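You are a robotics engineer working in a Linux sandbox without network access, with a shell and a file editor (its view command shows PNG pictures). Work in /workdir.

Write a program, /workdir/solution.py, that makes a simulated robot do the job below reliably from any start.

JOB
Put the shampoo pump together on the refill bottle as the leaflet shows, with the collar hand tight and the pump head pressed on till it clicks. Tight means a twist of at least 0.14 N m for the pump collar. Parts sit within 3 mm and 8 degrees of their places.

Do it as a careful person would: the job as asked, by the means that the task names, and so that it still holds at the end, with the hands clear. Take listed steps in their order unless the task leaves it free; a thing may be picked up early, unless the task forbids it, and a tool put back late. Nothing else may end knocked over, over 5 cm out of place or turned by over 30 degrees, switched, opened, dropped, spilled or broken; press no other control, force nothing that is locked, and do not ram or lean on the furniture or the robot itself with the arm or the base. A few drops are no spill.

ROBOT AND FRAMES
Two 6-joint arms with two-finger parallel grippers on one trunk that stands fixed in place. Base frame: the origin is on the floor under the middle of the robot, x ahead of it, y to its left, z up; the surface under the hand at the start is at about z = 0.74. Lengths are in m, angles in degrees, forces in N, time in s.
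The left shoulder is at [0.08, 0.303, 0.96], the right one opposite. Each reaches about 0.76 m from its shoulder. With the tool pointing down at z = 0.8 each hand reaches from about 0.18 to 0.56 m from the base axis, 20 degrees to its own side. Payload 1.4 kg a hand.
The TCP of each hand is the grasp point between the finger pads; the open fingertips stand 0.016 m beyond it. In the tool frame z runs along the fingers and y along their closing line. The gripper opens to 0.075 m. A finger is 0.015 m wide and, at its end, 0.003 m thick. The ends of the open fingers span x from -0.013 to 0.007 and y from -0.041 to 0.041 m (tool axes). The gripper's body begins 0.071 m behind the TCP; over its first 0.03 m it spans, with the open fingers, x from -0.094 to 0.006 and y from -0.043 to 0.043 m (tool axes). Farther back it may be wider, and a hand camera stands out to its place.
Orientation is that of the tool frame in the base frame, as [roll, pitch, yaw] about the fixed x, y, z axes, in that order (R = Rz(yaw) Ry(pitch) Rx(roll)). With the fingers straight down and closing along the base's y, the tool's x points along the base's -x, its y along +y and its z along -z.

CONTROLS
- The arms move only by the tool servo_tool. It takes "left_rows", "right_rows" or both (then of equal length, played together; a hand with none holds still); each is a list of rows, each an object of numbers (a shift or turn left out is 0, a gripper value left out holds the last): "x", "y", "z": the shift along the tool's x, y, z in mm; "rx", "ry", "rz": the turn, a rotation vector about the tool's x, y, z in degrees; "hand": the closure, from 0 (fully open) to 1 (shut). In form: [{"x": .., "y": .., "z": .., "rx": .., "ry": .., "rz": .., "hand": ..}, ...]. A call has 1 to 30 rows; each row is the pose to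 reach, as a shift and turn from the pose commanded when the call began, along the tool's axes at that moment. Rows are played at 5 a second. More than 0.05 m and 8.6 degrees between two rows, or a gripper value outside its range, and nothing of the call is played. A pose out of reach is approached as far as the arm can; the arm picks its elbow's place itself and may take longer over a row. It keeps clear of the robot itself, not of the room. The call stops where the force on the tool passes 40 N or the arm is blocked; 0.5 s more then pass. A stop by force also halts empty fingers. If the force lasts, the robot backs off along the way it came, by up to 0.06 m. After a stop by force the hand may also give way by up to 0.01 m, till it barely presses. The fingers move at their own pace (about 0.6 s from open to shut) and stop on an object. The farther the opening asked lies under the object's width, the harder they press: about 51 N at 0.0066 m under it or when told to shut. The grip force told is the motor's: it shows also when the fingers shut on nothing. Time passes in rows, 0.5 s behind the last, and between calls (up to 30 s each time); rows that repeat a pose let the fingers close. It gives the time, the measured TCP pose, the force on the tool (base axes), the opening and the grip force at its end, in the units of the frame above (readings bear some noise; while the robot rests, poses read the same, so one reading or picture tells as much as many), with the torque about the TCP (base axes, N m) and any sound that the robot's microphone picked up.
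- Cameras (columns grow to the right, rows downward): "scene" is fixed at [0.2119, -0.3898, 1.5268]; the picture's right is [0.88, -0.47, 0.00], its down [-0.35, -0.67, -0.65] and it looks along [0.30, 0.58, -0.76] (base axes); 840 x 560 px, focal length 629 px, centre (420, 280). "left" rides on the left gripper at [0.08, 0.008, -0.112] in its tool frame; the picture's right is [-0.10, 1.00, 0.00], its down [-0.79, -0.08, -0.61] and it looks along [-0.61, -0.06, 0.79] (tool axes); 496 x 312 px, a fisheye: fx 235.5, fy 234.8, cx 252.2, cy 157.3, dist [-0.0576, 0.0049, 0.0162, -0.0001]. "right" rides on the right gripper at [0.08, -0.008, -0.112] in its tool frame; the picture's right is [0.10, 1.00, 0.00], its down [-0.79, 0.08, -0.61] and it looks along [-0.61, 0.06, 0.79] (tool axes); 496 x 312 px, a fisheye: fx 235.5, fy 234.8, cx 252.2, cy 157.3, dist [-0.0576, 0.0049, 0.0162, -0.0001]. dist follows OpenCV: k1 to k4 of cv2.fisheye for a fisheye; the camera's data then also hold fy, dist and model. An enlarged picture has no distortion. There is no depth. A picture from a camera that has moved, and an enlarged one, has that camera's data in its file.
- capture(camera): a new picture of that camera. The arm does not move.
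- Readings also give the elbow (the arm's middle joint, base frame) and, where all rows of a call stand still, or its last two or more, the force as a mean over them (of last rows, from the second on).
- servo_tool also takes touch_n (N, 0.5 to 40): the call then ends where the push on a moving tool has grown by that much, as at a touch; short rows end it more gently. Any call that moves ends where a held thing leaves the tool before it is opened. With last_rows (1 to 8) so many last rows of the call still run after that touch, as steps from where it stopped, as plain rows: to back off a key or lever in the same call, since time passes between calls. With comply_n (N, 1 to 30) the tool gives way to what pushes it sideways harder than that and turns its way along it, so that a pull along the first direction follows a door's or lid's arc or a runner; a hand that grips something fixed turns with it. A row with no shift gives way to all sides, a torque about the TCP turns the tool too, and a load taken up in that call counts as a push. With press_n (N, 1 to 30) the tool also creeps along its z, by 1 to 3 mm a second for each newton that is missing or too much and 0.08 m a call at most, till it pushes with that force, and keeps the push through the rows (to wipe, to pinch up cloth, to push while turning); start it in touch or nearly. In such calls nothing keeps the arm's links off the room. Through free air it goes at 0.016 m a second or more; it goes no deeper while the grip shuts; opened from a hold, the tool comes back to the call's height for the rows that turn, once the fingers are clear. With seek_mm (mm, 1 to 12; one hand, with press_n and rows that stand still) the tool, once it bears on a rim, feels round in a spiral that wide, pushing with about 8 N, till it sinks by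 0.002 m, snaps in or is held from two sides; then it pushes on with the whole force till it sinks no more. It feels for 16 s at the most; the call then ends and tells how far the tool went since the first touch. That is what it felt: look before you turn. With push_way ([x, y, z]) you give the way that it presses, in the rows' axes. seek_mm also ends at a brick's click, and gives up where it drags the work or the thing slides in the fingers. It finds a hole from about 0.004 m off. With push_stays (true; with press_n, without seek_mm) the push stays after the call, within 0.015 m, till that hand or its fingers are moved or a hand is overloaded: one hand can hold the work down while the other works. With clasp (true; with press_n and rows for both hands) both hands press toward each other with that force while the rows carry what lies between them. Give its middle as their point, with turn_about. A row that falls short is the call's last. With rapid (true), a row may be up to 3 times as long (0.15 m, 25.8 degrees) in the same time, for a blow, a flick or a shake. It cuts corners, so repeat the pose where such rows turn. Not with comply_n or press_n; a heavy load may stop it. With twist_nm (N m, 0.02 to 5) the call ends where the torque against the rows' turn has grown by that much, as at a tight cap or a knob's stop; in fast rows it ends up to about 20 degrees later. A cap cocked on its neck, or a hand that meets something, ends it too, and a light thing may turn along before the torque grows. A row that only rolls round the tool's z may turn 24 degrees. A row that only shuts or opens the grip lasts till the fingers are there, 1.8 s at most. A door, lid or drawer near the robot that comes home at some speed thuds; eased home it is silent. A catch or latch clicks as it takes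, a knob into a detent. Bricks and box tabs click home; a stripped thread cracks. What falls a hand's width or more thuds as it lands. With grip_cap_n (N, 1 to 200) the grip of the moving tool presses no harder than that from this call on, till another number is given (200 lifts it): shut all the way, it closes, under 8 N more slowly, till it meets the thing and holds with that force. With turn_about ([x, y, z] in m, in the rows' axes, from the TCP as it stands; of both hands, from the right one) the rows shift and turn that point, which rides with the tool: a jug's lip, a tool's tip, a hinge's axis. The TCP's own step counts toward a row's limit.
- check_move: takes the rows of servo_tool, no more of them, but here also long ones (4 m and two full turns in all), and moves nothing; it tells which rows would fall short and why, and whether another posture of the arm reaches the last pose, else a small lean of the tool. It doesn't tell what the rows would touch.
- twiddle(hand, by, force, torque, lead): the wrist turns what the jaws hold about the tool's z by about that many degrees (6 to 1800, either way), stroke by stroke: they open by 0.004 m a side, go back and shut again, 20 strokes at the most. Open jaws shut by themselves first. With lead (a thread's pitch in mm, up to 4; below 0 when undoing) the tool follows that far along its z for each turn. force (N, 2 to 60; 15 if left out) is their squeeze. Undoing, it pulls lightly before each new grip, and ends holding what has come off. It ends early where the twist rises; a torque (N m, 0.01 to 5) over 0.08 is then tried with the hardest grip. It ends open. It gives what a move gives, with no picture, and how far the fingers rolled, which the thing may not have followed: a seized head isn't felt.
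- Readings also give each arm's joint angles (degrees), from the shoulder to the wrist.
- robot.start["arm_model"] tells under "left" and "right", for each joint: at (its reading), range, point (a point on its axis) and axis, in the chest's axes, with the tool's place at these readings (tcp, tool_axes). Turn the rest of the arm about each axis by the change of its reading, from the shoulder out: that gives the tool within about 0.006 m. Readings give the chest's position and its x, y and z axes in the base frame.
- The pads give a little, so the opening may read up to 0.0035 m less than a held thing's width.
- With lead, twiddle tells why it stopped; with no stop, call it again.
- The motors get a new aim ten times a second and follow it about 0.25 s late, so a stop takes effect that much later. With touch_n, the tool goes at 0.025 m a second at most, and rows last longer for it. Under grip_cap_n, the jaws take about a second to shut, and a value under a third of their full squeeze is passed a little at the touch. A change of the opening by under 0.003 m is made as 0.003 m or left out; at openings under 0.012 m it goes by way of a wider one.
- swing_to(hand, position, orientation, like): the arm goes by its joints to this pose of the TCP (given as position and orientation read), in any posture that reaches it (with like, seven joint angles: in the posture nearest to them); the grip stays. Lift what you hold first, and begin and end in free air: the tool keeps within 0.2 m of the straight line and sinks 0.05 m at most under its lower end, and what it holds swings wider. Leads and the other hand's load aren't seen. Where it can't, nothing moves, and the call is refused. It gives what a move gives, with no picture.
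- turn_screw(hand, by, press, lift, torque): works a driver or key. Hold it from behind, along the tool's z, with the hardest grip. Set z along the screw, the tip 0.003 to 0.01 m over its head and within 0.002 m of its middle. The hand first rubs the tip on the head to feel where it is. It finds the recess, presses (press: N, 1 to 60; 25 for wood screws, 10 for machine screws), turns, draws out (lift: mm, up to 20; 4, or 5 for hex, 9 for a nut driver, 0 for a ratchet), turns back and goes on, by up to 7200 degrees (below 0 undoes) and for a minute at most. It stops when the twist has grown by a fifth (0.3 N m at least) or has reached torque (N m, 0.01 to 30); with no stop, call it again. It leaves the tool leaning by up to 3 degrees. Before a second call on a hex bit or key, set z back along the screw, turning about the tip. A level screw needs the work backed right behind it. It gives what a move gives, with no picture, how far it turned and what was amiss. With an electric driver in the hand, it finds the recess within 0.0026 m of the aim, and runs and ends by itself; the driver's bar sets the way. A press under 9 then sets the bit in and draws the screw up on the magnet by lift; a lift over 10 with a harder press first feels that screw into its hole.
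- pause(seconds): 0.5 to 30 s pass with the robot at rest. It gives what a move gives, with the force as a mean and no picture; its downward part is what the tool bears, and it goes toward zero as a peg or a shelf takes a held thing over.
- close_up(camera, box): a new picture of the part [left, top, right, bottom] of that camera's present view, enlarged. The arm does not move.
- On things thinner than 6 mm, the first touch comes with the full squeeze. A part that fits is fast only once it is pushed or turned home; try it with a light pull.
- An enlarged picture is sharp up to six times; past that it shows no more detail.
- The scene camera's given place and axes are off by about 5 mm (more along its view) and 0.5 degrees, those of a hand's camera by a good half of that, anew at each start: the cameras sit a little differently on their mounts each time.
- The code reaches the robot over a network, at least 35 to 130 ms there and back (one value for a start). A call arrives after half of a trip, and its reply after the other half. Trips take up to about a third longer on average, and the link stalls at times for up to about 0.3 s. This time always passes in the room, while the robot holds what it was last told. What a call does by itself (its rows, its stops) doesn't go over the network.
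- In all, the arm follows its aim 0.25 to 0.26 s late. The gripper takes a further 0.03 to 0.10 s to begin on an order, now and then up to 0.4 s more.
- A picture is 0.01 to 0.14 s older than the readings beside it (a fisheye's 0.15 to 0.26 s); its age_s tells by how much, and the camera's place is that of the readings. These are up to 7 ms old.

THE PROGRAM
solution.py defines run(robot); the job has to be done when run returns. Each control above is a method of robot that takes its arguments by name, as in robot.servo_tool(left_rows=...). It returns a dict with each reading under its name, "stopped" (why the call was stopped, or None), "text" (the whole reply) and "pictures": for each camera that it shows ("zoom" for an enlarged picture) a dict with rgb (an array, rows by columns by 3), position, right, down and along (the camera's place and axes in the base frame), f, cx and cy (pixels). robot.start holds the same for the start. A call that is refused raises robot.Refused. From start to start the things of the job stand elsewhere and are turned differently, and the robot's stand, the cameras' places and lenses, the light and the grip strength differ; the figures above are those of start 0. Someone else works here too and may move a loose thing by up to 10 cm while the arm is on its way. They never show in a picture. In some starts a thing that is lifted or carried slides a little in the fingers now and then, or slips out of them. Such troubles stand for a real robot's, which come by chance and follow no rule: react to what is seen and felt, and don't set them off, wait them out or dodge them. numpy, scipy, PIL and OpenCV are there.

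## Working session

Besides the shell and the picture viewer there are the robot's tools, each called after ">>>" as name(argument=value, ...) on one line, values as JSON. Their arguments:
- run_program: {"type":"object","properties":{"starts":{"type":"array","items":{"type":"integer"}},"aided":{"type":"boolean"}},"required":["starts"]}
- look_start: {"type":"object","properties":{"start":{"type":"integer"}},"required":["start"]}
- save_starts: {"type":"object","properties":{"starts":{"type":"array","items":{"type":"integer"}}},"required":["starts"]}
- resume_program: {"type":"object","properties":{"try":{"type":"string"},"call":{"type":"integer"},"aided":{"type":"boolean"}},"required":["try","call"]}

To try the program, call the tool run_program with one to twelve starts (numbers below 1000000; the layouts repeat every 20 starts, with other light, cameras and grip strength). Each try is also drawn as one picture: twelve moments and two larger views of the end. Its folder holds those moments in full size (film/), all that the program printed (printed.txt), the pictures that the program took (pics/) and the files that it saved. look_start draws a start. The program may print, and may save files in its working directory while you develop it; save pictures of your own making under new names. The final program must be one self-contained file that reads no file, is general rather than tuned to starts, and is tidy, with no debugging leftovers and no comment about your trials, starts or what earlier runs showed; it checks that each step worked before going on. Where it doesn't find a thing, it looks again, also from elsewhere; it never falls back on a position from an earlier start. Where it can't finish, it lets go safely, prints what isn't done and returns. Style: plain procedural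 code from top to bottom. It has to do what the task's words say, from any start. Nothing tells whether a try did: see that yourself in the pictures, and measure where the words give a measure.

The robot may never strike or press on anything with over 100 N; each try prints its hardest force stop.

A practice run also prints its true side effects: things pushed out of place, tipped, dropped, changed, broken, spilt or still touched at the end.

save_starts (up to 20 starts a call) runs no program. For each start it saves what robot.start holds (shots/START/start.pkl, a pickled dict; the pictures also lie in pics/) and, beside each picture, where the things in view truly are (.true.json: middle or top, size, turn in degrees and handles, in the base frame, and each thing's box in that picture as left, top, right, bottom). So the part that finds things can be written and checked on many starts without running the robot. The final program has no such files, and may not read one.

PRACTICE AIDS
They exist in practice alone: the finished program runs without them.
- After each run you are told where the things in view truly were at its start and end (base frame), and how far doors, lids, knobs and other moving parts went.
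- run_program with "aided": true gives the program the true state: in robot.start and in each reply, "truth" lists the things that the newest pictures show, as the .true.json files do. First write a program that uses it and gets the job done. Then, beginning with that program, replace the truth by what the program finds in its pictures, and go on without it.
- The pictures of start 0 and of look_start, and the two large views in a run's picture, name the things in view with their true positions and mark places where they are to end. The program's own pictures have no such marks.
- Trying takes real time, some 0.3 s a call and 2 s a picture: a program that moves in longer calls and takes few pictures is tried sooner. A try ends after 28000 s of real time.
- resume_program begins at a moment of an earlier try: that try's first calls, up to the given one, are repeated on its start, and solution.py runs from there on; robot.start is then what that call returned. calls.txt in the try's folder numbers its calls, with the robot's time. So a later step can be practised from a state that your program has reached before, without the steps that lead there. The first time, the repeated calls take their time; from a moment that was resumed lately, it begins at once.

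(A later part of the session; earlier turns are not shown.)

```bash
cd /workdir && cat src/a_base.py src/c_shape.py src/d_models.py
```

```text
"""Assemble the shampoo pump on its refill bottle. Lengths are in mm, angles in degrees."""
import functools
import itertools

import cv2
import numpy as np
from scipy.ndimage import map_coordinates
from scipy.sparse import coo_matrix
from scipy.sparse.csgraph import connected_components
from scipy.spatial import ConvexHull
from scipy.spatial.transform import Rotation

RAD = np.pi / 180
UP = np.array([0.0, 0.0, 1.0])
TABLE = 740.0


# ---------------------------------------------------------------- poses

def rot(vector):
    return Rotation.from_rotvec(np.asarray(vector, float) * RAD).as_matrix()


def rotvec(R):
    return Rotation.from_matrix(R[..., :3, :3]).as_rotvec() / RAD


def pose(R=np.eye(3), p=(0, 0, 0)):
    T = np.eye(4)
    T[:3, :3], T[:3, 3] = R[:3, :3], p
    return T


def shift(x=0.0, y=0.0, z=0.0):
    return pose(p=(x, y, z))


def turn(axis, angle):
    i, j = (axis + 1) % 3, (axis + 2) % 3
    T = np.eye(4)
    T[i, i] = T[j, j] = np.cos(angle * RAD)
    T[j, i] = np.sin(angle * RAD)
    T[i, j] = -T[j, i]
    return T


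def rx(angle):
    return turn(0, angle)


def ry(angle):
    return turn(1, angle)


def rz(angle):
    return turn(2, angle)


def inv(T):
    return pose(T[:3, :3].T, -T[:3, :3].T @ T[:3, 3])


def at(T, points):
    return np.asarray(points, float) @ T[:3, :3].T + T[:3, 3]


def norm(v):
    return np.sqrt(np.einsum("...i,...i", v, v))


def unit(v):
    v = np.asarray(v, float)
    return v / np.maximum(norm(v), 1e-9)[..., None]


def angle_between(a, b):
    return np.degrees(np.arccos(np.clip(unit(a) @ unit(b), -1, 1)))


def tipping(a, b):
    """The shortest rotation that takes direction a to direction b."""
    return rot(unit(np.cross(a, b) + [1e-9, 0, 0]) * angle_between(a, b))


def moved(T, frame, step):
    """T after a shift and a turn that are given in the axes of frame, about its origin."""
    return frame @ pose(rot(step[3:]), step[:3]) @ inv(frame) @ T


def nudged(T, step):
    """T after a shift and a turn about its own origin, in base axes."""
    return moved(T, shift(*T[:3, 3]), step)


def gap(A, B):
    """The step that nudges A onto B."""
    return np.r_[B[:3, 3] - A[:3, 3], rotvec(B[:3, :3] @ A[:3, :3].T)]


def heading(v):
    return np.degrees(np.arctan2(v[1], v[0]))


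def wrap(angle):
    return (angle + 180) % 360 - 180


# ---------------------------------------------------------------- arms

SIDE = {"left": 1, "right": -1}
OTHER = {"left": "right", "right": "left"}
LOW = np.array([-148.0, -88, 2, -88, 2, -118])
HIGH = np.array([173.0, 118, 175, 88, 178, 118])
SHOULDER, UPPER_ARM, FOREARM, ELBOW_BEND, WRIST = 20.0, 264.0, 252.3, 13.76, 74.0
HAND = np.array([44.0, 0, 166.3])
FLEX = np.array([0, 0.04, 0.15, 0.25, 0.55, 0])  # degrees of give per N m of weight


def chain(hand, q):
    """The tool pose at the joint angles q, with a point on each joint and its axis."""
    s = SIDE[hand]
    j1 = shift(60, 300 * s, 960) @ rz(-s * q[0])
    j2 = j1 @ shift(SHOULDER) @ ry(q[1])
    j3 = j2 @ shift(z=UPPER_ARM) @ ry(q[2] - ELBOW_BEND)
    j4 = j3 @ shift(z=FOREARM) @ ry(q[3] + ELBOW_BEND)
    j5 = j4 @ shift(z=WRIST) @ rx(-s * (q[4] - 90))
    j6 = j5 @ rz(-s * q[5])
    points = np.array([j[:3, 3] for j in (j1, j2, j3, j4, j5, j6)])
    axes = np.array([-s * UP, j2[:3, 1], j2[:3, 1], j2[:3, 1], -s * j5[:3, 0], -s * j6[:3, 2]])
    return j6 @ shift(*HAND), points, axes


def forward(hand, q):
    return chain(hand, q)[0]


def inverse(hand, T):
    """Joint angles for the tool pose T, or None where it is out of reach."""
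    s = SIDE[hand]
    w = at(T, -HAND) - [60, 300 * s, 960]
    swing = heading(w)
    z = rz(-swing)[:3, :3] @ T[:3, 2]
    pitch = np.degrees(np.arctan2(z[0], z[2])) % 360
    lean = np.degrees(np.arcsin(np.clip(z[1], -1, 1)))
    out = np.hypot(w[0], w[1]) - SHOULDER - WRIST * np.sin(pitch * RAD)
    up = w[2] - WRIST * np.cos(pitch * RAD)
    c = (out ** 2 + up ** 2 - UPPER_ARM ** 2 - FOREARM ** 2) / (2 * UPPER_ARM * FOREARM)
    if abs(c) > 1:
        return None
    elbow = np.arccos(c)
    q2 = np.degrees(np.arctan2(out, up) - np.arctan2(FOREARM * np.sin(elbow), UPPER_ARM + FOREARM * c))
    q3 = np.degrees(elbow) + ELBOW_BEND
    roll = heading((rz(swing) @ ry(pitch) @ rx(-lean))[:3, :3].T @ T[:3, 0])
    return np.array([-s * swing, q2, q3, pitch - q2 - q3, 90 + s * lean, -s * roll])


def sag(hand, q):
    """How far the arm's own weight bends each joint past its motor."""
    T, points, axes = chain(hand, q)
    centres = np.vstack([(points[1:4] + points[2:5]) / 2, at(T, [[-44, 0, -140], [-40, 0, -90]])])
    weights = np.array([11.8, 9.8, 4.4, 3.9, 3.9]) * np.triu(np.ones((6, 5)), -1)
    lever = (weights @ centres - weights.sum(1)[:, None] * points) / 1000
    return FLEX * (lever[:, 0] * axes[:, 1] - lever[:, 1] * axes[:, 0])


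def read_pose(reply, hand):
    R = Rotation.from_euler("xyz", reply[hand + "_orientation"], degrees=True).as_matrix()
    return pose(R, np.array(reply[hand + "_position"]) * 1000)


def read_joints(reply, hand):
    return np.delete(np.array(reply[hand + "_joint angles"], float), 2)



# ---------------------------------------------------------------- shapes

CELL = 0.25


def box(low, high):
    return np.array(list(itertools.product(*zip(low, high))), float)


def disc(radius, z, x=0.0, y=0.0, count=16):
    a = np.linspace(0, 2 * np.pi, count, endpoint=False)
    return np.c_[x + radius * np.cos(a), y + radius * np.sin(a), np.full(count, z)]


def stud(radius, low, high, x, y):
    return np.vstack([disc(radius, z, x, y, 10) for z in (low, high)])


def skin(corners, spacing):
    """Points spread over the faces of a convex block."""
    points = []
    for a, b, c in corners[ConvexHull(corners).simplices]:
        n = int(max(norm(b - a), norm(c - a), norm(c - b)) / spacing) + 1
        points += [a + (i * (b - a) + j * (c - a)) / n for i in range(n + 1) for j in range(n + 1 - i)]
    points = np.array(points)
    return np.vstack([corners, points[np.unique((points // spacing), axis=0, return_index=True)[1]]])


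def solid(colour, profile=(), blocks=(), spacing=1.5, wiry=False):
    """A body made of a closed (radius, height) profile turned about z and of convex blocks.

    Its edges are listed as rows of point, tangent and the normals of the two faces that meet there.
    """
    ring = np.array(profile, float).reshape(-1, 2)
    body = {"profile": ring, "normals": unit(np.roll(ring, -1, 0) - ring)[:, ::-1] * [1, -1],
            "planes": [], "spacing": spacing, "colour": colour, "wiry": wiry}
    body["pieces"] = [np.vstack([disc(*a), disc(*b)]) for a, b in zip(ring, ring[1:]) if a[1] != b[1]] + list(blocks)
    edges = []
    for (r, z), before, after in zip(ring, np.roll(body["normals"], 1, 0), body["normals"]):
        a = np.linspace(0, 2 * np.pi, int(2 * np.pi * r / spacing), endpoint=False)
        out = np.c_[np.cos(a), np.sin(a), 0 * a]
        edges.append(np.stack([out * r + UP * z, np.cross(UP, out), out * before[0] + UP * before[1],
                               out * after[0] + UP * after[1]], 1))
    if len(ring):
        body["field"] = profile_field(ring)
    for corners in blocks:
        hull = ConvexHull(corners)
        normals = hull.equations[:, :3]
        body["planes"].append(np.unique(hull.equations.round(4), axis=0))
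        for face, k in np.ndindex(hull.neighbors.shape):
            other = hull.neighbors[face, k]
            if face < other and normals[face] @ normals[other] < 0.9999:
                a, b = hull.points[np.delete(hull.simplices[face], k)]
                edges.append([[p, unit(b - a), normals[face], normals[other]] for p in dots(a, b, spacing)])
    edges = np.concatenate(edges)
    body["edges"] = edges[distance(body, edges[:, 0] + 0.4 * (edges[:, 2] + edges[:, 3])) > 0.1]
    body["middle"] = (edges[:, 0].min(0) + edges[:, 0].max(0)) / 2
    body["half"] = abs(np.vstack(body["pieces"]) - body["middle"]).max(0)
    body["radius"] = norm(edges[:, 0] - body["middle"]).max()
    return body


def dots(a, b, spacing):
    count = max(int(norm(b - a) / spacing + 0.5), 1)
    return a + (np.arange(count)[:, None] + 0.5) / count * (b - a)


def profile_field(ring):
    """Signed distances to a profile on a grid that reaches 5 mm beyond it."""
    r, z = np.meshgrid(np.arange(0, ring[:, 0].max() + 5, CELL), np.arange(-5, ring[:, 1].max() + 5, CELL))
    grid = np.stack([r, z], -1)
    nearest, inside = np.full(r.shape, np.inf), np.zeros(r.shape, bool)
    for a, b in zip(ring, np.roll(ring, -1, 0)):
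        if a[0] or b[0]:
            t = np.clip((grid - a) @ (b - a) / ((b - a) @ (b - a)), 0, 1)
            nearest = np.minimum(nearest, norm(grid - a - t[..., None] * (b - a)))
        if a[1] != b[1]:
            inside ^= ((a[1] > z) != (b[1] > z)) & (r < a[0] + (z - a[1]) * (b[0] - a[0]) / (b[1] - a[1]))
    return np.where(inside, -nearest, nearest)


def distance(body, points):
    """Signed distance from points in the body's frame to the body."""
    d = np.full(points.shape[:-1], np.inf)
    if "field" in body:
        r, z = np.hypot(points[..., 0], points[..., 1]) / CELL, (points[..., 2] + 5) / CELL
        rows, columns = body["field"].shape
        i, j = np.minimum(np.maximum(z, 0), rows - 1), np.minimum(r, columns - 1)
        d = body["field"][(i + 0.5).astype(int), (j + 0.5).astype(int)] + 0.9 * CELL * np.hypot(z - i, r - j)
    for planes in body["planes"]:
        d = np.minimum(d, (points @ planes[:, :3].T + planes[:, 3]).max(-1))
    return d


def outline(body, eye):
    """The edges that face an eye in the body's frame: points, tangents, outward ways, and which are contours."""
    point, tangent, first, second = body["edges"].transpose(1, 0, 2)
    sight = unit(eye - point)
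    a, b = (sight * first).sum(1), (sight * second).sum(1)
    contour = (a > 0) != (b > 0)
    keep = contour | ((np.minimum(a, b) > 0.2) & ((first * second).sum(1) < 0.8))
    rows = [(point[keep], tangent[keep], (first + second)[keep], contour[keep])]
    ring, away = body["profile"], np.hypot(eye[0], eye[1])
    for start, end, (out, up) in zip(ring, np.roll(ring, -1, 0), body["normals"]):
        c = (out * start[0] + up * (start[1] - eye[2])) / (out * away + 1e-9)
        if out > 0.05 and abs(c) < 1:
            along = dots(start, end, body["spacing"])
            for a in heading(eye) * RAD + np.arccos(c) * np.array([-1, 1]):
                frame, ones = np.array([[np.cos(a), np.sin(a), 0], UP]), np.ones((len(along), 1))
                rows.append((along @ frame, ones * ([-up, out] @ frame), ones * ([out, up] @ frame), ones[:, 0] > 0))
    return [np.concatenate(column) for column in zip(*rows)]


def hidden(points, eye, body, T, margin):
    """Which points have the body at T, grown by margin, between them and the eye."""
    points, eye = at(inv(T), points), at(inv(T), eye)
    way, length = unit(eye - points), norm(eye - points)
    nearest = ((body["middle"] - points) * way).sum(1)
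    half = (body["radius"] + max(margin, 0)) ** 2 - norm(body["middle"] - points) ** 2 + nearest ** 2
    half = np.sqrt(np.maximum(half, 0))
    t, end = np.maximum(nearest - half, 0.7), np.minimum(nearest + half, length)
    blocked = np.zeros(len(points), bool)
    live = np.flatnonzero(t < end)
    while len(live):
        d = distance(body, points[live] + t[live, None] * way[live]) - margin
        blocked[live[d < 0]] = True
        t[live] += np.maximum(d, 1.2)
        live = live[(d >= 0) & (t[live] < end[live])]
    return blocked


# ---------------------------------------------------------------- the things and the grippers

def sphere(radius, height):
    return [(radius * np.sin(a * RAD) * (a < 180), height - radius * np.cos(a * RAD)) for a in range(0, 181, 20)]


# Each body stands on z = 0 the way up that it is built in. The nozzle, and the bottle's label turned by 90, face x.
VALVE_BOARD = [box((-85, -75, 0), (85, 75, 8)), box((-15.5, 25, 7), (15.5, 56, 80))]
PLUNGER_BOARD = [box((-80, -75, 0), (80, 75, 8))]
BODIES = {
    "bottle": solid("amber", [(0, 0), (26.5, 0), (28.6, 2.5), (28.6, 84), (27.6, 89.4), (22.4, 98), (18.5, 104.3),
                              (18.5, 122), (16.3, 122), (16.3, 3), (0, 3)], spacing=2.5),
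    "seal": solid("red", [(12.7, 0), (14.2, 0), (15.6, 1.4), (15.6, 6), (18.5, 6), (18.5, 11), (13.7, 11),
                          (12.7, 10)]),
    "barrel": solid("white", [(0, 0), (2.4, 0), (3.5, 1), (3.5, 69), (9, 69), (12.25, 74), (12.25, 119), (18.3, 119),
                              (18.3, 123), (13, 123), (13, 131), (11, 131), (9.9, 129.8), (9.9, 75), (0, 75)]),
    "ball": solid("grey", sphere(6.5, 6.5)),
    "spring": solid("white", [(0, 0), (8.9, 0), (8.9, 29.8), (0, 29.8)], wiry=True),
    "piston": solid("blue", [(0, 0), (7.8, 0), (9, 1.2), (9, 11), (8, 11.7), (5.9, 11.7), (5.9, 48.5), (4.5, 50),
                             (0, 50)]),
    "collar": solid("black", [(20, 0), (22.9, 0), (22.9, 30.5), (22, 33.3), (21, 35.5), (6.6, 35.5), (6.6, 32.3),
                              (20, 32.3)]),
    "head": solid("black", [(6.2, 0), (10.4, 0), (10.4, 12.4), (14, 12.4), (14, 21.8), (12, 24), (0, 24), (0, 12),
                            (6.2, 12)], [box((12, -4, 14), (46, 4, 21)), box((39.5, -2.2, 8), (44, 2.2, 15))]),
    "valve board": solid("pine", blocks=VALVE_BOARD + [stud(6, 7, 16, 56, 32), stud(11.5, 7, 12, -51, -39)], spacing=8),
    "plunger board": solid("pine", blocks=PLUNGER_BOARD + [stud(6, 7, 16, -22, -42), stud(15, 7, 16, -43, 40)],
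                           spacing=8),
}
for thing in BODIES.values():
    thing["skin"] = skin(np.vstack(thing["pieces"]), 7)
# What a camera makes out. Of the mirror-bright ball, that is the grey patch where it reflects the room.
LOOKS = {**BODIES, "ball": solid("grey", sphere(4.6, 8.9), spacing=1),
         "valve board": solid("pine", blocks=VALVE_BOARD, spacing=5),
         "plunger board": solid("pine", blocks=PLUNGER_BOARD, spacing=5)}
POST = solid("pine", blocks=VALVE_BOARD[1:], spacing=8)
PARTS = ["seal", "barrel", "ball", "spring", "piston", "collar", "head"]
BOARDS = ["valve board", "plunger board"]

OPEN = 75.0
# A finger's cross-sections in the tool frame: z, x from and to, thickness.
SECTIONS = [(15.5, -4.2, 4.4, 0.8), (14, -5.4, 6.1, 2.5), (-0.5, -18.3, 6.1, 5.1), (-12.5, -31, 6, 7.4),
            (-32.5, -51, 9.5, 13), (-48, -80, 13, 22), (-53, -94, 15, 27), (-64, -94, 15, 27)]


def finger_blocks(side):
    cuts = [[(x, side * y, z) for x in (low, high) for y in (0, thick)] for z, low, high, thick in SECTIONS]
    return [np.array(sum(cuts[a:b], []), float) for a, b in ((0, 3), (2, 4), (3, 5), (4, 6), (5, 8))]


PALM_BLOCKS = [box((-94, -45, -88), (8, 45, -62)), stud(31, -170, -86, -44, 0), box((-96, -25, -122), (-70, 25, -86))]
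CAMERA_BLOCKS = [box((-20, -14, -132), (70, 14, -114)), box((64, -25, -134), (100, 25, -96))]
PALM = solid("black", blocks=PALM_BLOCKS, spacing=20)
CAMERA = solid("black", blocks=CAMERA_BLOCKS, spacing=20)
FINGERS = {side: solid("black", blocks=finger_blocks(side), spacing=6) for side in (-1, 1)}
FINGERTIPS = {side: solid("black", blocks=finger_blocks(side)[:2], spacing=0.6) for side in (-1, 1)}
for fingertip in FINGERTIPS.values():
    fingertip["edges"] = fingertip["edges"][fingertip["edges"][:, 0, 2] > -5]
PALM_SKIN = np.vstack([skin(block, 14) for block in PALM_BLOCKS + CAMERA_BLOCKS])
FINGER_SKIN = np.vstack([skin(block, spacing) for block, spacing in zip(finger_blocks(1), (3, 5, 7, 10, 12))])
TIPS = shift(z=12)
```

```bash
cd /workdir && cat src/e_fit.py src/f_robot.py
```

```text
# ---------------------------------------------------------------- fitting models to pictures

def ramp(x, low, high):
    return np.minimum(np.maximum((x - low) / (high - low), 0), 1)


def tones(rgb):
    """Redness, blueness and brightness, as logarithms. Where red is burnt out, it is judged by the blue."""
    logs = np.log(np.asarray(rgb, np.float32) + 4)
    red, blue = logs[..., 0] - logs[..., 1], logs[..., 2] - logs[..., 1]
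    return np.stack([np.where(rgb[..., 0] > 248, np.maximum(red, -0.72 * blue), red), blue, logs[..., 1]], -1)


def table_tones(rgb, usual):
    """The table's tones in one picture: the camera's usual ones, at the brightness of this exposure."""
    sample = tones(rgb[::8, ::8]).reshape(-1, 3)
    light = sample[(norm(sample[:, :2] - usual[:2]) < 0.09) & (abs(sample[:, 2] - usual[2]) < 0.6), 2]
    return np.array([*usual[:2], np.median(np.r_[light, np.full(150, usual[2])])], np.float32)


def likeness(colour, rgb, table):
    """How well pixels match a named colour, from 0 to 1, judged against the table's tones."""
    red, blue, light = np.moveaxis(tones(rgb) - table, -1, 0)
    cool = blue - red
    if colour == "red":
        return ramp(np.minimum(red, red + blue + 0.1), 0.15, 0.35)
    if colour == "blue":
        return ramp(cool, 0.6, 0.85)
    if colour == "amber":
        return ramp(cool, -0.18, -0.38) * ramp(red + blue, 0.3, 0.15)
    if colour == "pine":
        return (0.4 + 0.6 * ramp(red + 0.65 * blue, -0.015, -0.05)) * ramp(cool, 0.33, 0.23)
    grey = ramp(cool, 0.18, 0.33) * ramp(cool, 0.85, 0.65)
    if colour == "white":
        return grey * ramp(light, -0.7, -0.35)
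    if colour == "black":
        dark = ramp(light, -0.65, -1.0) * ramp(abs(cool - 0.25), 0.65, 0.45)
        return np.maximum(dark, grey * ramp(light, 0.25, -0.05))
    return grey


def project(view, points):
    p = at(inv(view["T"]), points)
    return p[..., :2] / np.maximum(p[..., 2:], 1) * view["f"] + [view["cx"] - 0.5, view["cy"] - 0.5]


def visible_edges(view, body, T, others):
    """A body's edge points that the view shows, with tangents, outward ways and which lie on the silhouette."""
    eye = view["T"][:3, 3]
    points, tangents, outward, contour = outline(body, at(inv(T), eye))
    points, tangents, outward = at(T, points), tangents @ T[:3, :3].T, unit(outward @ T[:3, :3].T)
    across = np.cross(tangents, unit(points - eye))
    pixels = project(view, points)
    keep = np.flatnonzero((norm(across) > 0.3) & ((pixels > 6) & (pixels < len(view["rgb"]) - 7)).all(1))
    across = unit(across) * np.sign((across * outward).sum(1))[:, None]
    keep = keep[~hidden(points[keep] + 0.3 * outward[keep], eye, body, T, -0.1)]
    for other, place, margin in others:
        keep = keep[~hidden(points[keep] + unit(eye - points[keep]) * margin, eye, other, place, margin)]
    beyond = points[keep] + 0.7 * across[keep]
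    free = contour[keep] & ~hidden(beyond + (beyond - eye), eye, body, T, 0)
    return points[keep], tangents[keep], across[keep], free


def edge_offsets(view, body, points, tangents, across, free, reach):
    """How far across each edge point the picture's edge lies, and how convincing it is."""
    pixels = project(view, points)
    step = project(view, points + across) - pixels
    along = project(view, points + tangents) - pixels
    s = np.linspace(-1, 1, 31) * max(1.3 * reach, 7 / np.median(norm(step)))
    beside = np.linspace(-2.4, 2.4, 11) if body["wiry"] else np.array([-0.3, 0, 0.3]) * body["spacing"]
    grid = pixels[:, None] + s[:, None] * step[:, None] + beside[:, None, None, None] * along[:, None]
    rgb = cv2.remap(view["rgb"], grid.reshape(-1, len(s), 2).astype(np.float32), None, cv2.INTER_LINEAR,
                    borderMode=cv2.BORDER_REPLICATE).reshape(len(beside), len(points), len(s), 3)
    if body["wiry"]:
        like = likeness(body["colour"], rgb, view["table"]).max(0)
        rgb = 60 * like[..., None]
    else:
        rgb = rgb.mean(0)
        like = likeness(body["colour"], rgb, view["table"])
    slope = norm(rgb[:, 4:-2] + rgb[:, 5:-1] - rgb[:, 1:-5] - rgb[:, 2:-4]) / 2
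    within, without = (like[:, :-6] + like[:, 1:-5]) / 2, (like[:, 5:-1] + like[:, 6:]) / 2
    gate = np.where(free[:, None], within * (1 - 0.75 * without) + 0.06, 0.4 * within * without + 0.02)
    clear = np.maximum(slope - np.quantile(slope, 0.25, axis=1)[:, None], 0)
    merit = (gate * clear ** 2 / (clear ** 2 + 100))[:, 1:-1]
    merit *= (slope[:, 1:-1] >= slope[:, :-2]) & (slope[:, 1:-1] >= slope[:, 2:])
    k = (merit * np.exp(-(s[4:-4] / s[-4]) ** 2) * clear[:, 1:-1] ** 0.3).argmax(1)
    rows = np.arange(len(k))
    a, b, c = slope[rows, k], slope[rows, k + 1], slope[rows, k + 2]
    return s[k + 4] + np.clip((a - c) / np.minimum(a - 2 * b + c, -1e-6) / 2, -1, 1) * (s[1] - s[0]), merit[rows, k]


def leverage(frame, points, across):
    """How far each of the six motions of a frame carries the points across their edges."""
    way = across @ frame[:3, :3]
    return np.c_[way, np.cross(at(inv(frame), points), way) * RAD]


def fit(views, guesses, others=(), reaches=(4, 3, 2, 1.4, 1, 1)):
    """Lay models onto their edges in several views at once.

    guesses maps a name to (body, pose, frame, doubt): doubt says how far the pose may be off along and about the
    axes of frame. Views taken from one stand of a camera share its error. Returns the poses; for each the
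    share of its visible silhouette that the pictures bear out (None where too little is in view); and the cameras.
    """
    stands = {view["stand"]: view for view in views}
    keys = list(guesses) + list(stands)
    doubt = np.concatenate([guess[3] for guess in guesses.values()] + [view["doubt"] for view in stands.values()])
    slot = {key: slice(6 * i, 6 * i + 6) for i, key in enumerate(keys)}
    x = np.zeros(len(doubt))
    for reach in reaches:
        poses = {name: moved(T, frame, x[slot[name]]) for name, (_, T, frame, _) in guesses.items()}
        rows, names = [], []
        for view, name in itertools.product(views, guesses):
            body, _, frame, _ = guesses[name]
            seen = dict(view, T=moved(view["T"], view["T"], x[slot[view["stand"]]]))
            rest = [(guesses[other][0], poses[other], 0) for other in guesses if other != name]
            points, tangents, across, free = visible_edges(seen, body, poses[name], [*view["hands"], *others, *rest])
            if len(points) < 4:
                continue
            offset, merit = edge_offsets(seen, body, points, tangents, across, free, reach)
            J = np.zeros((len(points), len(x)))
            J[:, slot[name]] = leverage(frame, points, across)
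            J[:, slot[view["stand"]]] = -leverage(view["T"], points, across)
            pixel = norm(points - seen["T"][:3, 3]) / view["f"]
            rows.append(np.c_[offset + J @ x, merit * (free | (reach < 2.5)), pixel, free, J])
            names += [name] * len(points)
        if not rows:
            return poses, dict.fromkeys(guesses), {stand: view["T"] for stand, view in stands.items()}
        rows = np.concatenate(rows)
        (target, merit, pixel, free), J = rows[:, :4].T, rows[:, 4:]
        for width in (1, 0.5, 0.3, 0.2):
            scale = np.hypot(width * reach, pixel)
            weight = merit / (1 + ((target - J @ x) / scale) ** 2) ** 2 / (0.1 + (0.2 * reach) ** 2 + pixel ** 2)
            x = np.linalg.solve(J.T @ (J * weight[:, None]) + np.diag(doubt ** -2.0), J.T @ (weight * target))
    agrees = ramp(merit, 0.1, 0.4) * (abs(target - J @ x) < 0.45 + pixel)
    support = {}
    for name in guesses:
        own = (np.array(names) == name) & (free > 0)
        support[name] = agrees[own].mean() if own.sum() >= 12 else None
    return ({name: moved(T, frame, x[slot[name]]) for name, (_, T, frame, _) in guesses.items()}, support,
            {stand: moved(view["T"], view["T"], x[slot[stand]]) for stand, view in stands.items()})


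# ---------------------------------------------------------------- driving the arms

PLAY = np.array([0.27, 0.66, 0.5, 0.45, 0.42, 0.4])  # how far friction lets each joint trail its command
DROOP = np.array([0, 0, 0.17, 0, 0, 0])
JAWS = shift(y=1.2)  # the middle between the fingers, seen from the tool frame

arms = {}    # for each hand: its calibration, its last readings, its command and what it holds
places = {}  # the pose of each thing that is not in a hand
fixed = {}   # bodies that are only to be kept clear of


def true_pose(hand, q):
    """Where the jaws really are when the motors read q."""
    arm = arms[hand]
    return arm["base"] @ forward(hand, q + arm["offset"] + sag(hand, q)) @ JAWS


def tool(hand):
    return true_pose(hand, arms[hand]["q"])


def joints_for(hand, T, spare=2.0):
    """The motor angles that bring the jaws to T, or None where a joint would have less than spare left."""
    q = inverse(hand, inv(arms[hand]["base"]) @ T @ inv(JAWS))
    if q is None:
        return None
    q = q - arms[hand]["offset"]
    if (q < LOW + spare).any() or (q > HIGH - spare).any() or q[2] < ELBOW_BEND + 8 + spare:
        return None
    return q - sag(hand, q)


def note(reply):
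    for hand, arm in arms.items():
        q = inverse(hand, read_pose(reply, hand))
        arm["q"] = read_joints(reply, hand) if q is None else q
        arm["opening"] = reply[hand + "_grip_width"] * 1000
    return reply


def ease(robot, hand):
    """Set the hand's command to where the hand is, so that it is known again and presses on nothing."""
    arm = arms[hand]
    arm["command"] = q = arm["q"]
    T = forward(hand, q)
    angles = Rotation.from_matrix(T[:3, :3]).as_euler("xyz", degrees=True)
    try:
        note(robot.swing_to(hand=hand, position=(T[:3, 3] / 1000).tolist(), orientation=angles.tolist(),
                            like=np.insert(q, 2, 0).tolist()))
    except robot.Refused:
        pass


def command(robot, paths, **options):
    """Send joint commands, one row each, for one or both hands. Returns the last reply."""
    count = max(len(path) for path in paths.values())
    for first in range(0, count, 30):
        rows = {}
        for hand, path in paths.items():
            start = inv(forward(hand, arms[hand]["command"]))
            part = [path[min(i, len(path) - 1)] for i in range(first, min(first + 30, count))]
            steps = [start @ forward(hand, q) for q in part]
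            rows[hand + "_rows"] = [dict(zip(("x", "y", "z", "rx", "ry", "rz"), np.r_[T[:3, 3], rotvec(T)].tolist()))
                                    for T in steps]
            arms[hand]["command"] = part[-1]
        reply = note(robot.servo_tool(**rows, **options))
        if reply["stopped"]:
            for hand in paths:
                ease(robot, hand)
            break
    return reply


def follow(robot, paths, **options):
    """Take the joints through these angles, leading each by its play. Returns the last reply."""
    commands = {}
    for hand, path in paths.items():
        arm = arms[hand]
        last, lead, commands[hand] = arm["q"], arm["command"] + DROOP - arm["q"], []
        for q in [*path, path[-1]]:
            lead = np.clip(lead + 8 * (q - last), -PLAY, PLAY)
            commands[hand].append(q - DROOP + lead)
            last = q
    return command(robot, commands, **options)


def paced(count):
    """Fractions of a way for count rows, starting and ending slowly."""
    t = np.arange(1, count + 1) / count
    return 0.45 * t + 0.55 * t * t * (3 - 2 * t)


def sweep(hand, start, end, speed=1.0):
    """Rows straight through joint space, none longer than a row may be."""
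    poses = [forward(hand, start + (end - start) * t) for t in np.linspace(0, 1, 9)]
    steps = np.array([gap(a, b) for a, b in zip(poses, poses[1:])])
    count = 8 * max(norm(steps[:, :3]).max() / 30, norm(steps[:, 3:]).max() / 5.6) / speed
    return [start + (end - start) * t for t in paced(int(count) + 1)]


def glide(robot, hand, goal, pace=12.0, **options):
    """Move the jaws on a straight line, pace mm a row. Returns whether nothing stopped them."""
    start = tool(hand)
    step = gap(start, goal)
    count = int(max(norm(step[:3]) / pace, norm(step[3:]) / 3)) + 1
    path = [joints_for(hand, nudged(start, step * t), -1) for t in paced(count)]
    path = list(itertools.takewhile(lambda q: q is not None, path))
    return bool(path) and not follow(robot, {hand: path}, **options)["stopped"] and len(path) == count


def settle(robot, hand, goal, within, point=TIPS[:3, 3]):
    """Trim the joints till a point that rides with the jaws is near its place."""
    arm, q = arms[hand], joints_for(hand, goal, -1)
    for _ in range(4):
        if q is None or norm((at(tool(hand), point) - at(goal, point)) * [1, 1, 0.6]) < within:
            return
        error, lead = q - arm["q"], arm["command"] + DROOP - arm["q"]
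        limit = np.where(error * lead > 0, np.clip(abs(lead), PLAY, PLAY + 0.5), PLAY)
        wanted = q - DROOP + np.clip(lead + 12 * error, -limit, limit)
        command(robot, {hand: [np.where(abs(error) > 0.06, wanted, arm["command"])] * 2})


def jaws(robot, hand, opening, force=None):
    """Open the jaws to a width, or shut them with a force."""
    options = {"grip_cap_n": force} if force else {}
    rows = [{"hand": float(np.clip(1 - opening / OPEN, 0, 1))}] * (4 if force else 1)
    return note(robot.servo_tool(**{hand + "_rows": rows}, **options))


# ---------------------------------------------------------------- taking pictures

def camera_pose(picture):
    u, _, v = np.linalg.svd(np.c_[picture["right"], picture["down"], picture["along"]])
    return pose(u @ v, np.array(picture["position"]) * 1000)


def bent(lens, angle):
    """How far from the middle of a fisheye picture, in focal lengths, a ray at this angle falls."""
    return angle * (1 + sum(k * angle ** (2 * i + 2) for i, k in enumerate(lens["dist"])))


def gripper(hand, T, opening, margin=0.0):
    """The bodies of a gripper with their poses and margins."""
    fingers = [(FINGERS[side], T @ shift(y=side * opening / 2), margin / 3) for side in (-1, 1)]
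    return fingers + [(PALM, T, margin)]


def locate_view(view):
    """Work out from a view's readings where its camera and the two grippers were."""
    hand, poses = view["hand"], {hand: true_pose(hand, q) for hand, (q, _) in view["readings"].items()}
    view["T"] = poses[hand] @ arms[hand]["mount"]
    view["hands"] = (gripper(hand, poses[hand], view["readings"][hand][1], 1.5)
                     + gripper(OTHER[hand], poses[OTHER[hand]], view["readings"][OTHER[hand]][1], 5)
                     + [(CAMERA, poses[OTHER[hand]], 5)])
    return view


def close_up(robot, hand, point, radius):
    """An enlarged picture from a hand's camera of what lies within radius of a point, or None if out of view."""
    arm = arms[hand]
    lens, p = arm["lens"], at(inv(tool(hand) @ arm["mount"]), point)
    height, width = lens["size"]
    middle = [lens["cx"], lens["cy"]] + lens["f"] * unit(p[:2]) * bent(lens, angle_between(p, UP) * RAD)
    if not (30 < middle[0] < width - 30 and 0 < middle[1] < height):
        return None
    half = np.clip(lens["f"] * np.arctan(radius / norm(p)), 41, 120)
    middle = np.clip(middle, half, [width - half, height - half])
    picture = robot.close_up(camera=hand, box=np.r_[middle - half, middle + half].round().astype(int).tolist())
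    picture = picture["pictures"]["zoom"]
    return locate_view({"rgb": cv2.GaussianBlur(picture["rgb"], (0, 0), 0.8), "f": picture["f"], "cx": picture["cx"],
                        "cy": picture["cy"], "hand": hand, "table": table_tones(picture["rgb"], arm["table"]),
                        "stand": (hand, *arm["q"]), "doubt": np.array([1, 1, 1, 0.12, 0.12, 0.12]),
                        "readings": {h: (a["q"], a["opening"]) for h, a in arms.items()}})


def aimed(hand, eye, target, roll=0.0, lift=18.0):
    """The pose of the jaws at which the camera sees the target from eye, clear of the fingers."""
    along = unit(np.asarray(target, float) - eye)
    right = unit(np.cross(UP, along + [1e-3, 0, 0]))
    right = unit(right - along * (right @ along))
    return pose(np.c_[right, np.cross(along, right), along], eye) @ rz(roll) @ rx(-lift) @ inv(arms[hand]["mount"])
```

```bash
cd /workdir && cat src/h_calib.py src/i_find.py src/k_survey.py
```

```text
# ---------------------------------------------------------------- calibrating the arms by their own pictures

def fit_mount(robot, hand):
    """Correct the camera's place on the gripper by where it sees the two fingertips."""
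    T, half = tool(hand), arms[hand]["opening"] / 2
    views = [close_up(robot, hand, at(T, [0, side * half, 2]), 24) for side in (-1, 1)]
    for view in views:
        view.update(hands=[], doubt=np.array([4, 4, 6, 0.01, 0.01, 0.01]))
    dump(hand + "_tips.pkl", (views, T, half))  # DEBUG
    guesses = {side: (FINGERTIPS[side], T @ shift(y=side * half), T, np.full(6, 0.01)) for side in (-1, 1)}
    _, support, cameras = fit(views, guesses, reaches=(7, 7, 5, 3, 2, 1.4, 1, 1))
    log("mount", hand, support, gap(T @ arms[hand]["mount"], cameras[views[0]["stand"]]))  # DEBUG
    seen = min(share or 0 for share in support.values()) > 0.2
    if seen:
        arms[hand]["mount"] = inv(T) @ cameras[views[0]["stand"]]
    return seen


def features(lens, grey, mask):
    """Rays to the distinctive spots of a fisheye picture, and their descriptors."""
    large = cv2.resize(grey, None, fx=2, fy=2, interpolation=cv2.INTER_CUBIC)
    spots, marks = cv2.SIFT_create(1200, contrastThreshold=0.02).detectAndCompute(large, mask)
    flat = (np.array([spot.pt for spot in spots]) + 0.25) / 2 - 0.5 - [lens["cx"], lens["cy"]]
    flat /= [lens["f"], lens["fy"]]
    angles = np.linspace(0, 1.4, 300)
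    angle = np.interp(norm(flat), bent(lens, angles), angles)
    return np.c_[unit(flat) * np.sin(angle)[:, None], np.cos(angle)], np.sqrt(marks / marks.sum(1, keepdims=True))


def tracks(shots):
    """Spots that three or more pictures share: for each sighting its picture, its spot and its ray."""
    masks = {}
    for hand in SIDE:
        own_body = np.percentile([shot["grey"] for shot in shots if shot["hand"] == hand], 85, axis=0) < 110
        masks[hand] = cv2.resize(1 - cv2.dilate(own_body.astype(np.uint8), np.ones((7, 7))), None, fx=2, fy=2)
    found = [features(arms[shot["hand"]]["lens"], shot["grey"], masks[shot["hand"]]) for shot in shots]
    first = np.cumsum([0] + [len(rays) for rays, _ in found])
    links = []
    for i, j in itertools.combinations(range(len(shots)), 2):
        alike = found[i][1] @ found[j][1].T
        best, (second, top) = alike.argmax(1), np.partition(alike, -2, axis=1)[:, -2:].T
        own = np.flatnonzero((alike.argmax(0)[best] == np.arange(len(best))) & (1 - top < 0.55 * (1 - second)))
        if len(own) >= 15:
            a, b = found[i][0][own], found[j][0][best[own]]
            _, good = cv2.findEssentialMat(a[:, :2] / a[:, 2:], b[:, :2] / b[:, 2:], np.eye(3), cv2.USAC_DEFAULT,
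                                           0.999, 0.003)
            if good is not None and good.sum() >= 14:
                links.append(np.c_[first[i] + own, first[j] + best[own]][good.ravel() > 0])
    links = np.concatenate(links).T
    _, spot = connected_components(coo_matrix((np.ones(links.shape[1]), links), (first[-1],) * 2), directed=False)
    shot = np.repeat(np.arange(len(shots)), np.diff(first))
    seen = coo_matrix((np.ones(len(spot)), (spot, shot))).toarray()
    keep = ((seen.sum(1) >= 3) & (seen.max(1) == 1))[spot]
    return shot[keep], np.unique(spot[keep], return_inverse=True)[1], np.vstack([rays for rays, _ in found])[keep]


def totals(index, values):
    out = np.zeros((index.max() + 1, *values.shape[1:]))
    np.add.at(out, index, values)
    return out


def calibrate(shots):
    """Find the joints' zero errors and the cameras' and shoulders' true places by bundle adjustment.

    Returns the spots that the pictures share, in the base frame.
    """
    shot, spot, rays = tracks(shots)
    nominal = {hand: arms[hand]["mount"] for hand in SIDE}
    own = {"left": slice(0, 18), "right": slice(18, 36)}
    doubt = np.r_[np.concatenate([[2.0] * 6 + [arms[hand]["mount doubt"]] * 3 + [0.25] * 3 + [8, 3, 2, 0.3, 0.3, 0.001]
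                                  for hand in own]), np.full(6 * len(shots), 0.1)]
    x, count = np.zeros(len(doubt)), len(shots)

    def camera(i, x):
        hand = shots[i]["hand"]
        offset, mount, base = x[own[hand]].reshape(3, 6)
        arms[hand].update(offset=offset, mount=moved(nominal[hand], TIPS, mount),
                          base=moved(np.eye(4), shift(60, 300 * SIDE[hand], 960), base))
        return true_pose(hand, shots[i]["q"] + x[36 + 6 * i:42 + 6 * i]) @ arms[hand]["mount"]

    for step, scale in enumerate([0.1] * 3 + [0.03] * 3 + [0.01] * 4 + [0.004] * 4 + [0.002] * 8):
        if step in (0, 10):
            J = np.zeros((count, 6, len(x)))
            for i in range(count):
                columns, here = own[shots[i]["hand"]], camera(i, x)
                J[i, :, columns] = np.transpose([gap(here, camera(i, x + d / 100)) * 100 for d in np.eye(len(x))[columns]])
                J[i, :, 36 + 6 * i:42 + 6 * i] = J[i, :, columns][:, :6]
            J = J.reshape(6 * count, -1)
        cameras = np.array([camera(i, x) for i in range(count)])
        eye, ray = cameras[shot, :3, 3], np.einsum("nij,nj->ni", cameras[shot, :3, :3], rays)
        if step == 0:
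            flat = np.eye(3) - ray[:, :, None] * ray[:, None]
            spots = np.linalg.solve(totals(spot, flat + 1e-6 * np.eye(3)), totals(spot, flat @ eye[..., None]))[..., 0]
            depth = (totals(spot, ((spots[spot] - eye) * ray).sum(1)) / np.bincount(spot))[spot]
            depth = np.where(depth > 100, np.clip(depth, 200, 3000), 1500)
            spots = totals(spot, eye + ray * depth[:, None]) / np.bincount(spot)[:, None]
        way = unit(spots[spot] - eye)
        root = 2 / np.sqrt(scale ** 2 + norm(way - ray) ** 2)[:, None, None]
        miss = root * (way - ray)[..., None]
        by_spot = root * (np.eye(3) - way[:, :, None] * way[:, None]) / norm(spots[spot] - eye)[:, None, None]
        by_camera = np.concatenate([-by_spot, root * RAD * np.cross(np.eye(3), ray[:, None])], 2)
        loose = np.linalg.inv(totals(spot, by_spot.mT @ by_spot) + 3e-6 * np.eye(3))
        pull = totals(spot, by_spot.mT @ miss)
        both = np.zeros((count, len(spots), 6, 3))
        both[shot, spot] = by_camera.mT @ by_spot
        through, both = [m.transpose(0, 2, 1, 3).reshape(6 * count, -1) for m in (both @ loose, both)]
        firm, push = -through @ both.T, -through @ pull.ravel()
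        for i in range(count):
            rows = by_camera[shot == i].reshape(-1, 6)
            firm[6 * i:6 * i + 6, 6 * i:6 * i + 6] += rows.T @ rows
            push[6 * i:6 * i + 6] += rows.T @ miss[shot == i].ravel()
        change = -np.linalg.solve(J.T @ firm @ J + np.diag(doubt ** -2.0), J.T @ push + x / doubt ** 2)
        x += change
        spots -= (loose @ (pull + (both.T @ J @ change).reshape(-1, 3, 1)))[..., 0]
    for i in range(count):
        camera(i, x)
    log("calibration", len(spots), np.bincount(shot), np.median(norm(way - ray)) * 235, x[:18], x[18:36], x[36:].std())  # DEBUG
    return spots[totals(spot, norm(way - ray)) / np.bincount(spot) < 0.003]


# ---------------------------------------------------------------- finding things

WORKSPACE = np.array([[290.0, -430], [680, 560]])
STANDING, LYING, UPSIDE_DOWN = (0, 24), (80, 100), (156, 180)
STANCES = {"seal": [STANDING, UPSIDE_DOWN], "barrel": [(75, 105)], "ball": [(0, 0)], "spring": [STANDING, LYING],
           "piston": [STANDING, LYING], "collar": [STANDING, LYING, UPSIDE_DOWN], "head": [STANDING, LYING, UPSIDE_DOWN],
           "bottle": [(0, 0)]}


def covered(view, bodies):
    """Which pixels of a view the bodies cover, with a little to spare."""
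    mask = np.zeros(view["rgb"].shape[:2], np.uint8)
    for body, T, _ in bodies:
        for piece in body["pieces"]:
            if at(inv(view["T"]) @ T, piece)[:, 2].max() > 10:
                cv2.fillConvexPoly(mask, cv2.convexHull(project(view, at(T, piece)).astype(np.int32)), 1)
    return cv2.dilate(mask, np.ones((7, 7))) > 0


def sample(view, picture, points, others):
    """The values of a picture made from a view at points in space; NaN where the view does not show them."""
    picture = np.pad(np.where(covered(view, [*view["hands"], *others]), np.nan, picture), 1, constant_values=np.nan)
    column, row = np.clip(project(view, points) + 1.5, 0, len(picture) - 1).astype(np.int32).T
    return picture[row, column]


def presence(views, body, points, others):
    """How well the views agree that each point is filled with the body's colour, from 0 to 1."""
    total, count = np.full(len(points), np.log(0.2), np.float32), np.ones(len(points), np.float32)
    live = np.arange(len(points))
    for view in views:
        like = likeness(body["colour"], view["rgb"], view["table"])
        if body["wiry"] or body["colour"] == "grey":
            size = int(5 * view["f"] / norm(points[len(points) // 2] - view["T"][:3, 3])) + 2
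            like = cv2.morphologyEx(like, cv2.MORPH_CLOSE, np.ones((size, size)))
        values = sample(view, np.log(0.08 + cv2.blur(like, (3, 3))), points[live], others)
        total[live] += np.nan_to_num(values)
        count[live] += np.isfinite(values)
        live = live[(count[live] < 6) | (total[live] > count[live] * np.log(0.12))]
    return np.exp(total / count)


def find_boards(views):
    """Enter the two boards in places: pale rectangles in a plan of the table that is made from all the views."""
    cell = 2.5
    grid = np.mgrid[tuple(slice(a, b, cell) for a, b in zip(*WORKSPACE))]
    points = np.c_[grid.reshape(2, -1).T, np.full(grid[0].size, TABLE + 5)]
    layers = [sample(view, (tones(cv2.blur(view["rgb"], (3, 3))) - view["table"]) @ [-5, -3.2, 1], points, around())
              for view in views]
    plan = np.nanmedian([*layers, np.zeros(len(points))], 0).reshape(grid[0].shape).clip(-0.3, 0.5)
    yaws, scores = np.arange(-134, -45, 1.5), []
    for yaw in yaws:
        score = 0
        for side, (length, away) in enumerate([(75, 82), (82, 75)] * 2):
            u, v, _ = at(rz(-yaw - 90 * side), np.mgrid[-48:49, -48:49, :1].reshape(3, -1).T * cell).T
            step = (abs(v) < length) * (away - u) * np.exp(-((away - u) / 6) ** 2)
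            score += np.sqrt(cv2.filter2D(plan, -1, step.reshape(97, 97) / abs(step).sum()).clip(0))
        scores.append(score)
    scores, found = np.array(scores), []
    for _ in BOARDS:
        k, i, j = np.unravel_index(scores.argmax(), scores.shape)
        found.append(shift(*grid[:, i, j], TABLE) @ rz(yaws[k]))
        log("  board", found[-1], yaws[k], scores.max())  # DEBUG
        scores[:, norm(np.moveaxis(grid, 0, -1) - grid[:, i, j]) < 150] = 0
    log("  next", scores.max())  # DEBUG
    for name, T in zip(BOARDS, sorted(found, key=lambda T: -T[1, 3])):
        poses, _, _ = fit(best_views(views, name, T, 12), {name: guess(name, T, (4, 1, 0.01, 2))}, around())
        places[name] = poses[name]


def probes(body, inner, outer, count=140):
    """Points near the body's surface, at signed distances between inner and outer."""
    corners = np.vstack(body["pieces"])
    points = np.random.default_rng(0).uniform(corners.min(0) - outer - 1, corners.max(0) + outer + 1, (20000, 3))
    d = distance(body, points)
    return points[(d > inner) & (d < outer)][:count]


def candidates(views, name, others, region):
    """For each way in which a thing may rest, the poses that best fill the space that has its colour, with scores."""
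    body, rng = LOOKS[name], np.random.default_rng(0)
    cell, top = {"bottle": (5, 870), "ball": (2.5, 768)}.get(name, (3, 806))
    low = np.r_[region[0], TABLE - 4]
    grid = np.mgrid[tuple(slice(a, b, cell) for a, b in zip(low, [*region[1], top]))].astype(np.float32)
    points = grid.reshape(3, -1).T
    volume = presence(views, body, points, others)
    odds = np.maximum(volume.astype(float) - 0.2, 1e-3) ** 3
    volume = np.pad(volume.reshape(grid.shape[1:]), 1)
    inside, outside = probes(body, -2, -0.4) - body["middle"], probes(body, 3, 7) - body["middle"]
    hull = np.vstack(BODIES[name]["pieces"])
    hull = hull[ConvexHull(hull).vertices] - body["middle"]
    weights = np.r_[np.full(len(inside), 1 / len(inside)), np.full(len(outside), -0.8 / len(outside))]

    def rested(angles, p):
        R = Rotation.from_euler("zyz", angles, degrees=True).as_matrix()
        below = (R[:, 2] @ hull.T).min(1)
        p[:, 2] = np.clip(p[:, 2] + below, TABLE - 3, TABLE + (0 if name == "bottle" else 9)) - below
        index = (np.vstack([inside, outside]) @ R.mT + (p[:, None] - low)) / cell + 1
        return angles, p, map_coordinates(volume, index.transpose(2, 0, 1), order=1) @ weights

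    found = []
    for least, most in STANCES[name]:
        limits = np.array([[-999, least, -999], [999, most, 999]])
        angles = rng.uniform(*limits, (1500, 3))
        p = points[rng.choice(len(points), len(angles), p=odds / odds.sum())] - Rotation.from_euler(
            "zyz", angles, degrees=True).apply(inside[rng.integers(len(inside), size=len(angles))])
        angles, p, score = rested(angles, p)
        for size in np.geomspace(1, 0.1, 30):
            turns = rng.normal(size=p.shape) * size * min(700 / body["radius"], 25)
            trial = rested(np.clip(angles + turns, *limits), p + rng.normal(size=p.shape) * size * (2 + body["radius"] / 8))
            better = trial[2] > score
            angles[better], p[better], score[better] = (values[better] for values in trial)
            keep = np.argsort(-score)[:max(int(0.88 * len(score)), 120)]
            angles, p, score = angles[keep], p[keep], score[keep]
        best = []
        for (spin, tilt, yaw), middle, value in zip(angles, p, score):
            T = shift(*middle) @ rz(yaw) @ ry(tilt) @ rz(spin) @ shift(*-body["middle"])
            if len(best) < 2 and all(apart(name, T, other) > body["radius"] for other, _ in best):
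                best.append((T, value))
        found += best
    return [(T, value) for T, value in found if value > 0.75 * max(value for _, value in found)]


def apart(name, A, B):
    """How far two poses of a thing differ, leaving out what its symmetry hides."""
    body = BODIES[name]
    if name == "ball":
        return norm(at(A, body["middle"]) - at(B, body["middle"]))
    ends = body["middle"] + body["radius"] * np.array([UP, -UP] + [[1, 0, 0]] * (name == "head"))
    turned = norm(at(A, ends[::-1]) - at(B, ends)).max() if name == "spring" else np.inf
    return min(norm(at(A, ends) - at(B, ends)).max(), turned)


def around(*skipped):
    """The bodies that stand about, with their poses, leaving out the named ones."""
    return [(BODIES[name], T, 1.0) for name, T in places.items() if name not in skipped] + list(fixed.values())


def best_views(views, name, T, count):
    """The views that show most of a thing, and largest."""
    worth = []
    for view in views:
        points = visible_edges(view, LOOKS[name], T, [*view["hands"], *around(name)])[0]
        worth.append(len(points) * min(view["f"], 500) / norm(T[:3, 3] - view["T"][:3, 3]) ** 1.5)
    return [views[i] for i in np.argsort(worth)[::-1][:count] if worth[i]]


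def guess(name, T, doubt):
    """A guess for fit that may be off by so many mm and degrees, across and along the vertical."""
    across, high, tilt, yaw = doubt
    frame = shift(*at(T, LOOKS[name]["middle"]))
    return LOOKS[name], T, frame, np.array([across, across, high, tilt, tilt, yaw], float)


def find(views, name, region=WORKSPACE, least=0.1):
    """Search the views for a thing. Returns its pose, or None if they bear out less than least of its outline."""
    others = around(name, *BOARDS) + [(POST, places[board], 1) for board in BOARDS[:1] if board in places]
    doubt = {"bottle": (5, 3, 0.3, 0.01), "ball": (4, 3, 0.01, 0.01)}.get(name, (4, 3, 12, 12))
    results = []
    for T, score in candidates(views, name, others, region):
        poses, support, _ = fit(best_views(views, name, T, 8), {name: guess(name, T, doubt)}, around(name))
        log("  candidate", name, T, score, poses[name], support[name])  # DEBUG
        if (support[name] or 0) > least and score > 0.05:
            odd = name in ("seal", "collar") and poses[name][2, 2] < 0
            results.append((support[name] * score * (0.7 if odd else 1), poses[name]))
    return max(results, key=lambda result: result[0], default=(0, None))[1]


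def find_leaflet(spots):
    """A block that covers the leaflet, from the printed spots on its leaning face, or None."""
    spots = spots[(spots[:, 0] > 600) & (spots[:, 0] < 950) & (abs(spots[:, 1]) < 500) & (spots[:, 2] > TABLE + 15)]
    if len(spots) < 15:
        return None
    a, b, c = spots[np.random.default_rng(0).integers(len(spots), size=(3, 300))]
    normals = unit(np.cross(b - a, c - a))
    near = (abs(((spots[:, None] - a) * normals).sum(-1)) < 4) & (norm(normals) > 0.5)
    spots = spots[near[:, near.sum(0).argmax()]]
    back = np.linalg.svd(spots - spots.mean(0))[2][2]
    back *= np.sign(back[0])
    side = unit(np.cross(UP, back))
    T = pose(np.c_[back, side, np.cross(back, side)], spots.mean(0))
    width = at(inv(T), spots)[:, 1]
    T = T @ shift(0, (width.min() + width.max()) / 2, (TABLE - T[2, 3]) / T[2, 2])
    half = max(420 - np.ptp(width) / 2, np.ptp(width) / 2) + 5
    return solid("white", blocks=[box((0, -half, 0), (60, half, 320))], spacing=50), T, 1.0


def headroom(name, T):
    """How far a thing at T is above what it would rest on."""
    points = at(T, BODIES[name]["edges"][:, 0])
    boards = [distance(LOOKS[board], at(inv(places[board]), points)).min() for board in BOARDS]
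    return min(points[:, 2].min() - TABLE, *boards)


def level():
    """Tilt and lift the calibrated frame till the things rest on the table and the boards. Returns that change."""
    things, middle, x = [name for name in places if name not in BOARDS], shift(500, 50, TABLE), np.zeros(3)
    for board in BOARDS:
        places[board][2, 3] = TABLE
    levers = np.array([[1, places[name][1, 3] - 50, 500 - places[name][0, 3]] for name in things]) * [1, RAD, RAD]
    for width in (4, 2, 1, 1):
        change = moved(np.eye(4), middle, np.r_[0, 0, x, 0])
        error = np.array([headroom(name, change @ places[name]) for name in things])
        weighted = levers.T / (1 + (error / width) ** 2) ** 2
        x = np.linalg.solve(weighted @ levers + np.diag([0.02, 2, 2]), weighted @ (levers @ x - error))
    log("level", x, dict(zip(things, error)))  # DEBUG
    for arm in arms.values():
        arm["base"] = change @ arm["base"]
    for name in things:
        places[name] = change @ places[name]
    return change


# ---------------------------------------------------------------- the first look round

# Joint angles, well above everything on the table, that show it from many sides and turn every joint.
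REST = np.array([5.0, 9, 105, 80, 90, 0])
SURVEY = np.array([[-26, 33, 71, 70, 85, -62], [-13, -11, 136, 3, 75, -51], [23, -6, 134, 6, 106, -82],
                   [14, 39, 61, 79, 96, -20], [12, 29, 77, 65, 105, 50], [5, 13, 109, 20, 58, 71],
                   [-4, -22, 139, 19, 86, -1], [24, -31, 114, 73, 117, 53], [-25, 21, 106, 82, 56, 39]], float)


def wake(robot):
    for hand in SIDE:
        picture = robot.start["pictures"][hand]
        lens = {key: picture[key] for key in ("f", "fy", "cx", "cy", "dist")} | {"size": picture["rgb"].shape[:2]}
        arms[hand] = {"base": np.eye(4), "offset": np.zeros(6), "lens": lens, "holds": {},
                      "mount": inv(read_pose(robot.start, hand) @ JAWS) @ camera_pose(picture)}
    note(robot.start)
    for hand in SIDE:
        ease(robot, hand)


def look_round(robot):
    """Take both hands through the survey poses. Returns fisheye shots for calibration and enlarged views."""
    shots, views = [], []
    for step, (left, right) in enumerate([(REST, REST), *zip(SURVEY, np.roll(SURVEY, -4, 0))]):
        follow(robot, {hand: sweep(hand, arms[hand]["q"], q) for hand, q in zip(SIDE, (left, right))})
        note(robot.pause(seconds=0.5))
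        for hand, s in SIDE.items():
            rgb = robot.capture(camera=hand)["pictures"][hand]["rgb"]
            shots.append({"hand": hand, "q": arms[hand]["q"], "grey": cv2.cvtColor(rgb, cv2.COLOR_RGB2GRAY)})
            if step == 0:
                arms[hand]["table"] = np.median(tones(rgb[10:90, 150:350]), (0, 1))
                arms[hand]["mount doubt"] = 0.4 if fit_mount(robot, hand) else 3
            else:
                views += [close_up(robot, hand, [500, s * y, TABLE], 170) for y in (90, 350)]
    return shots, [view for view in views if view]
```

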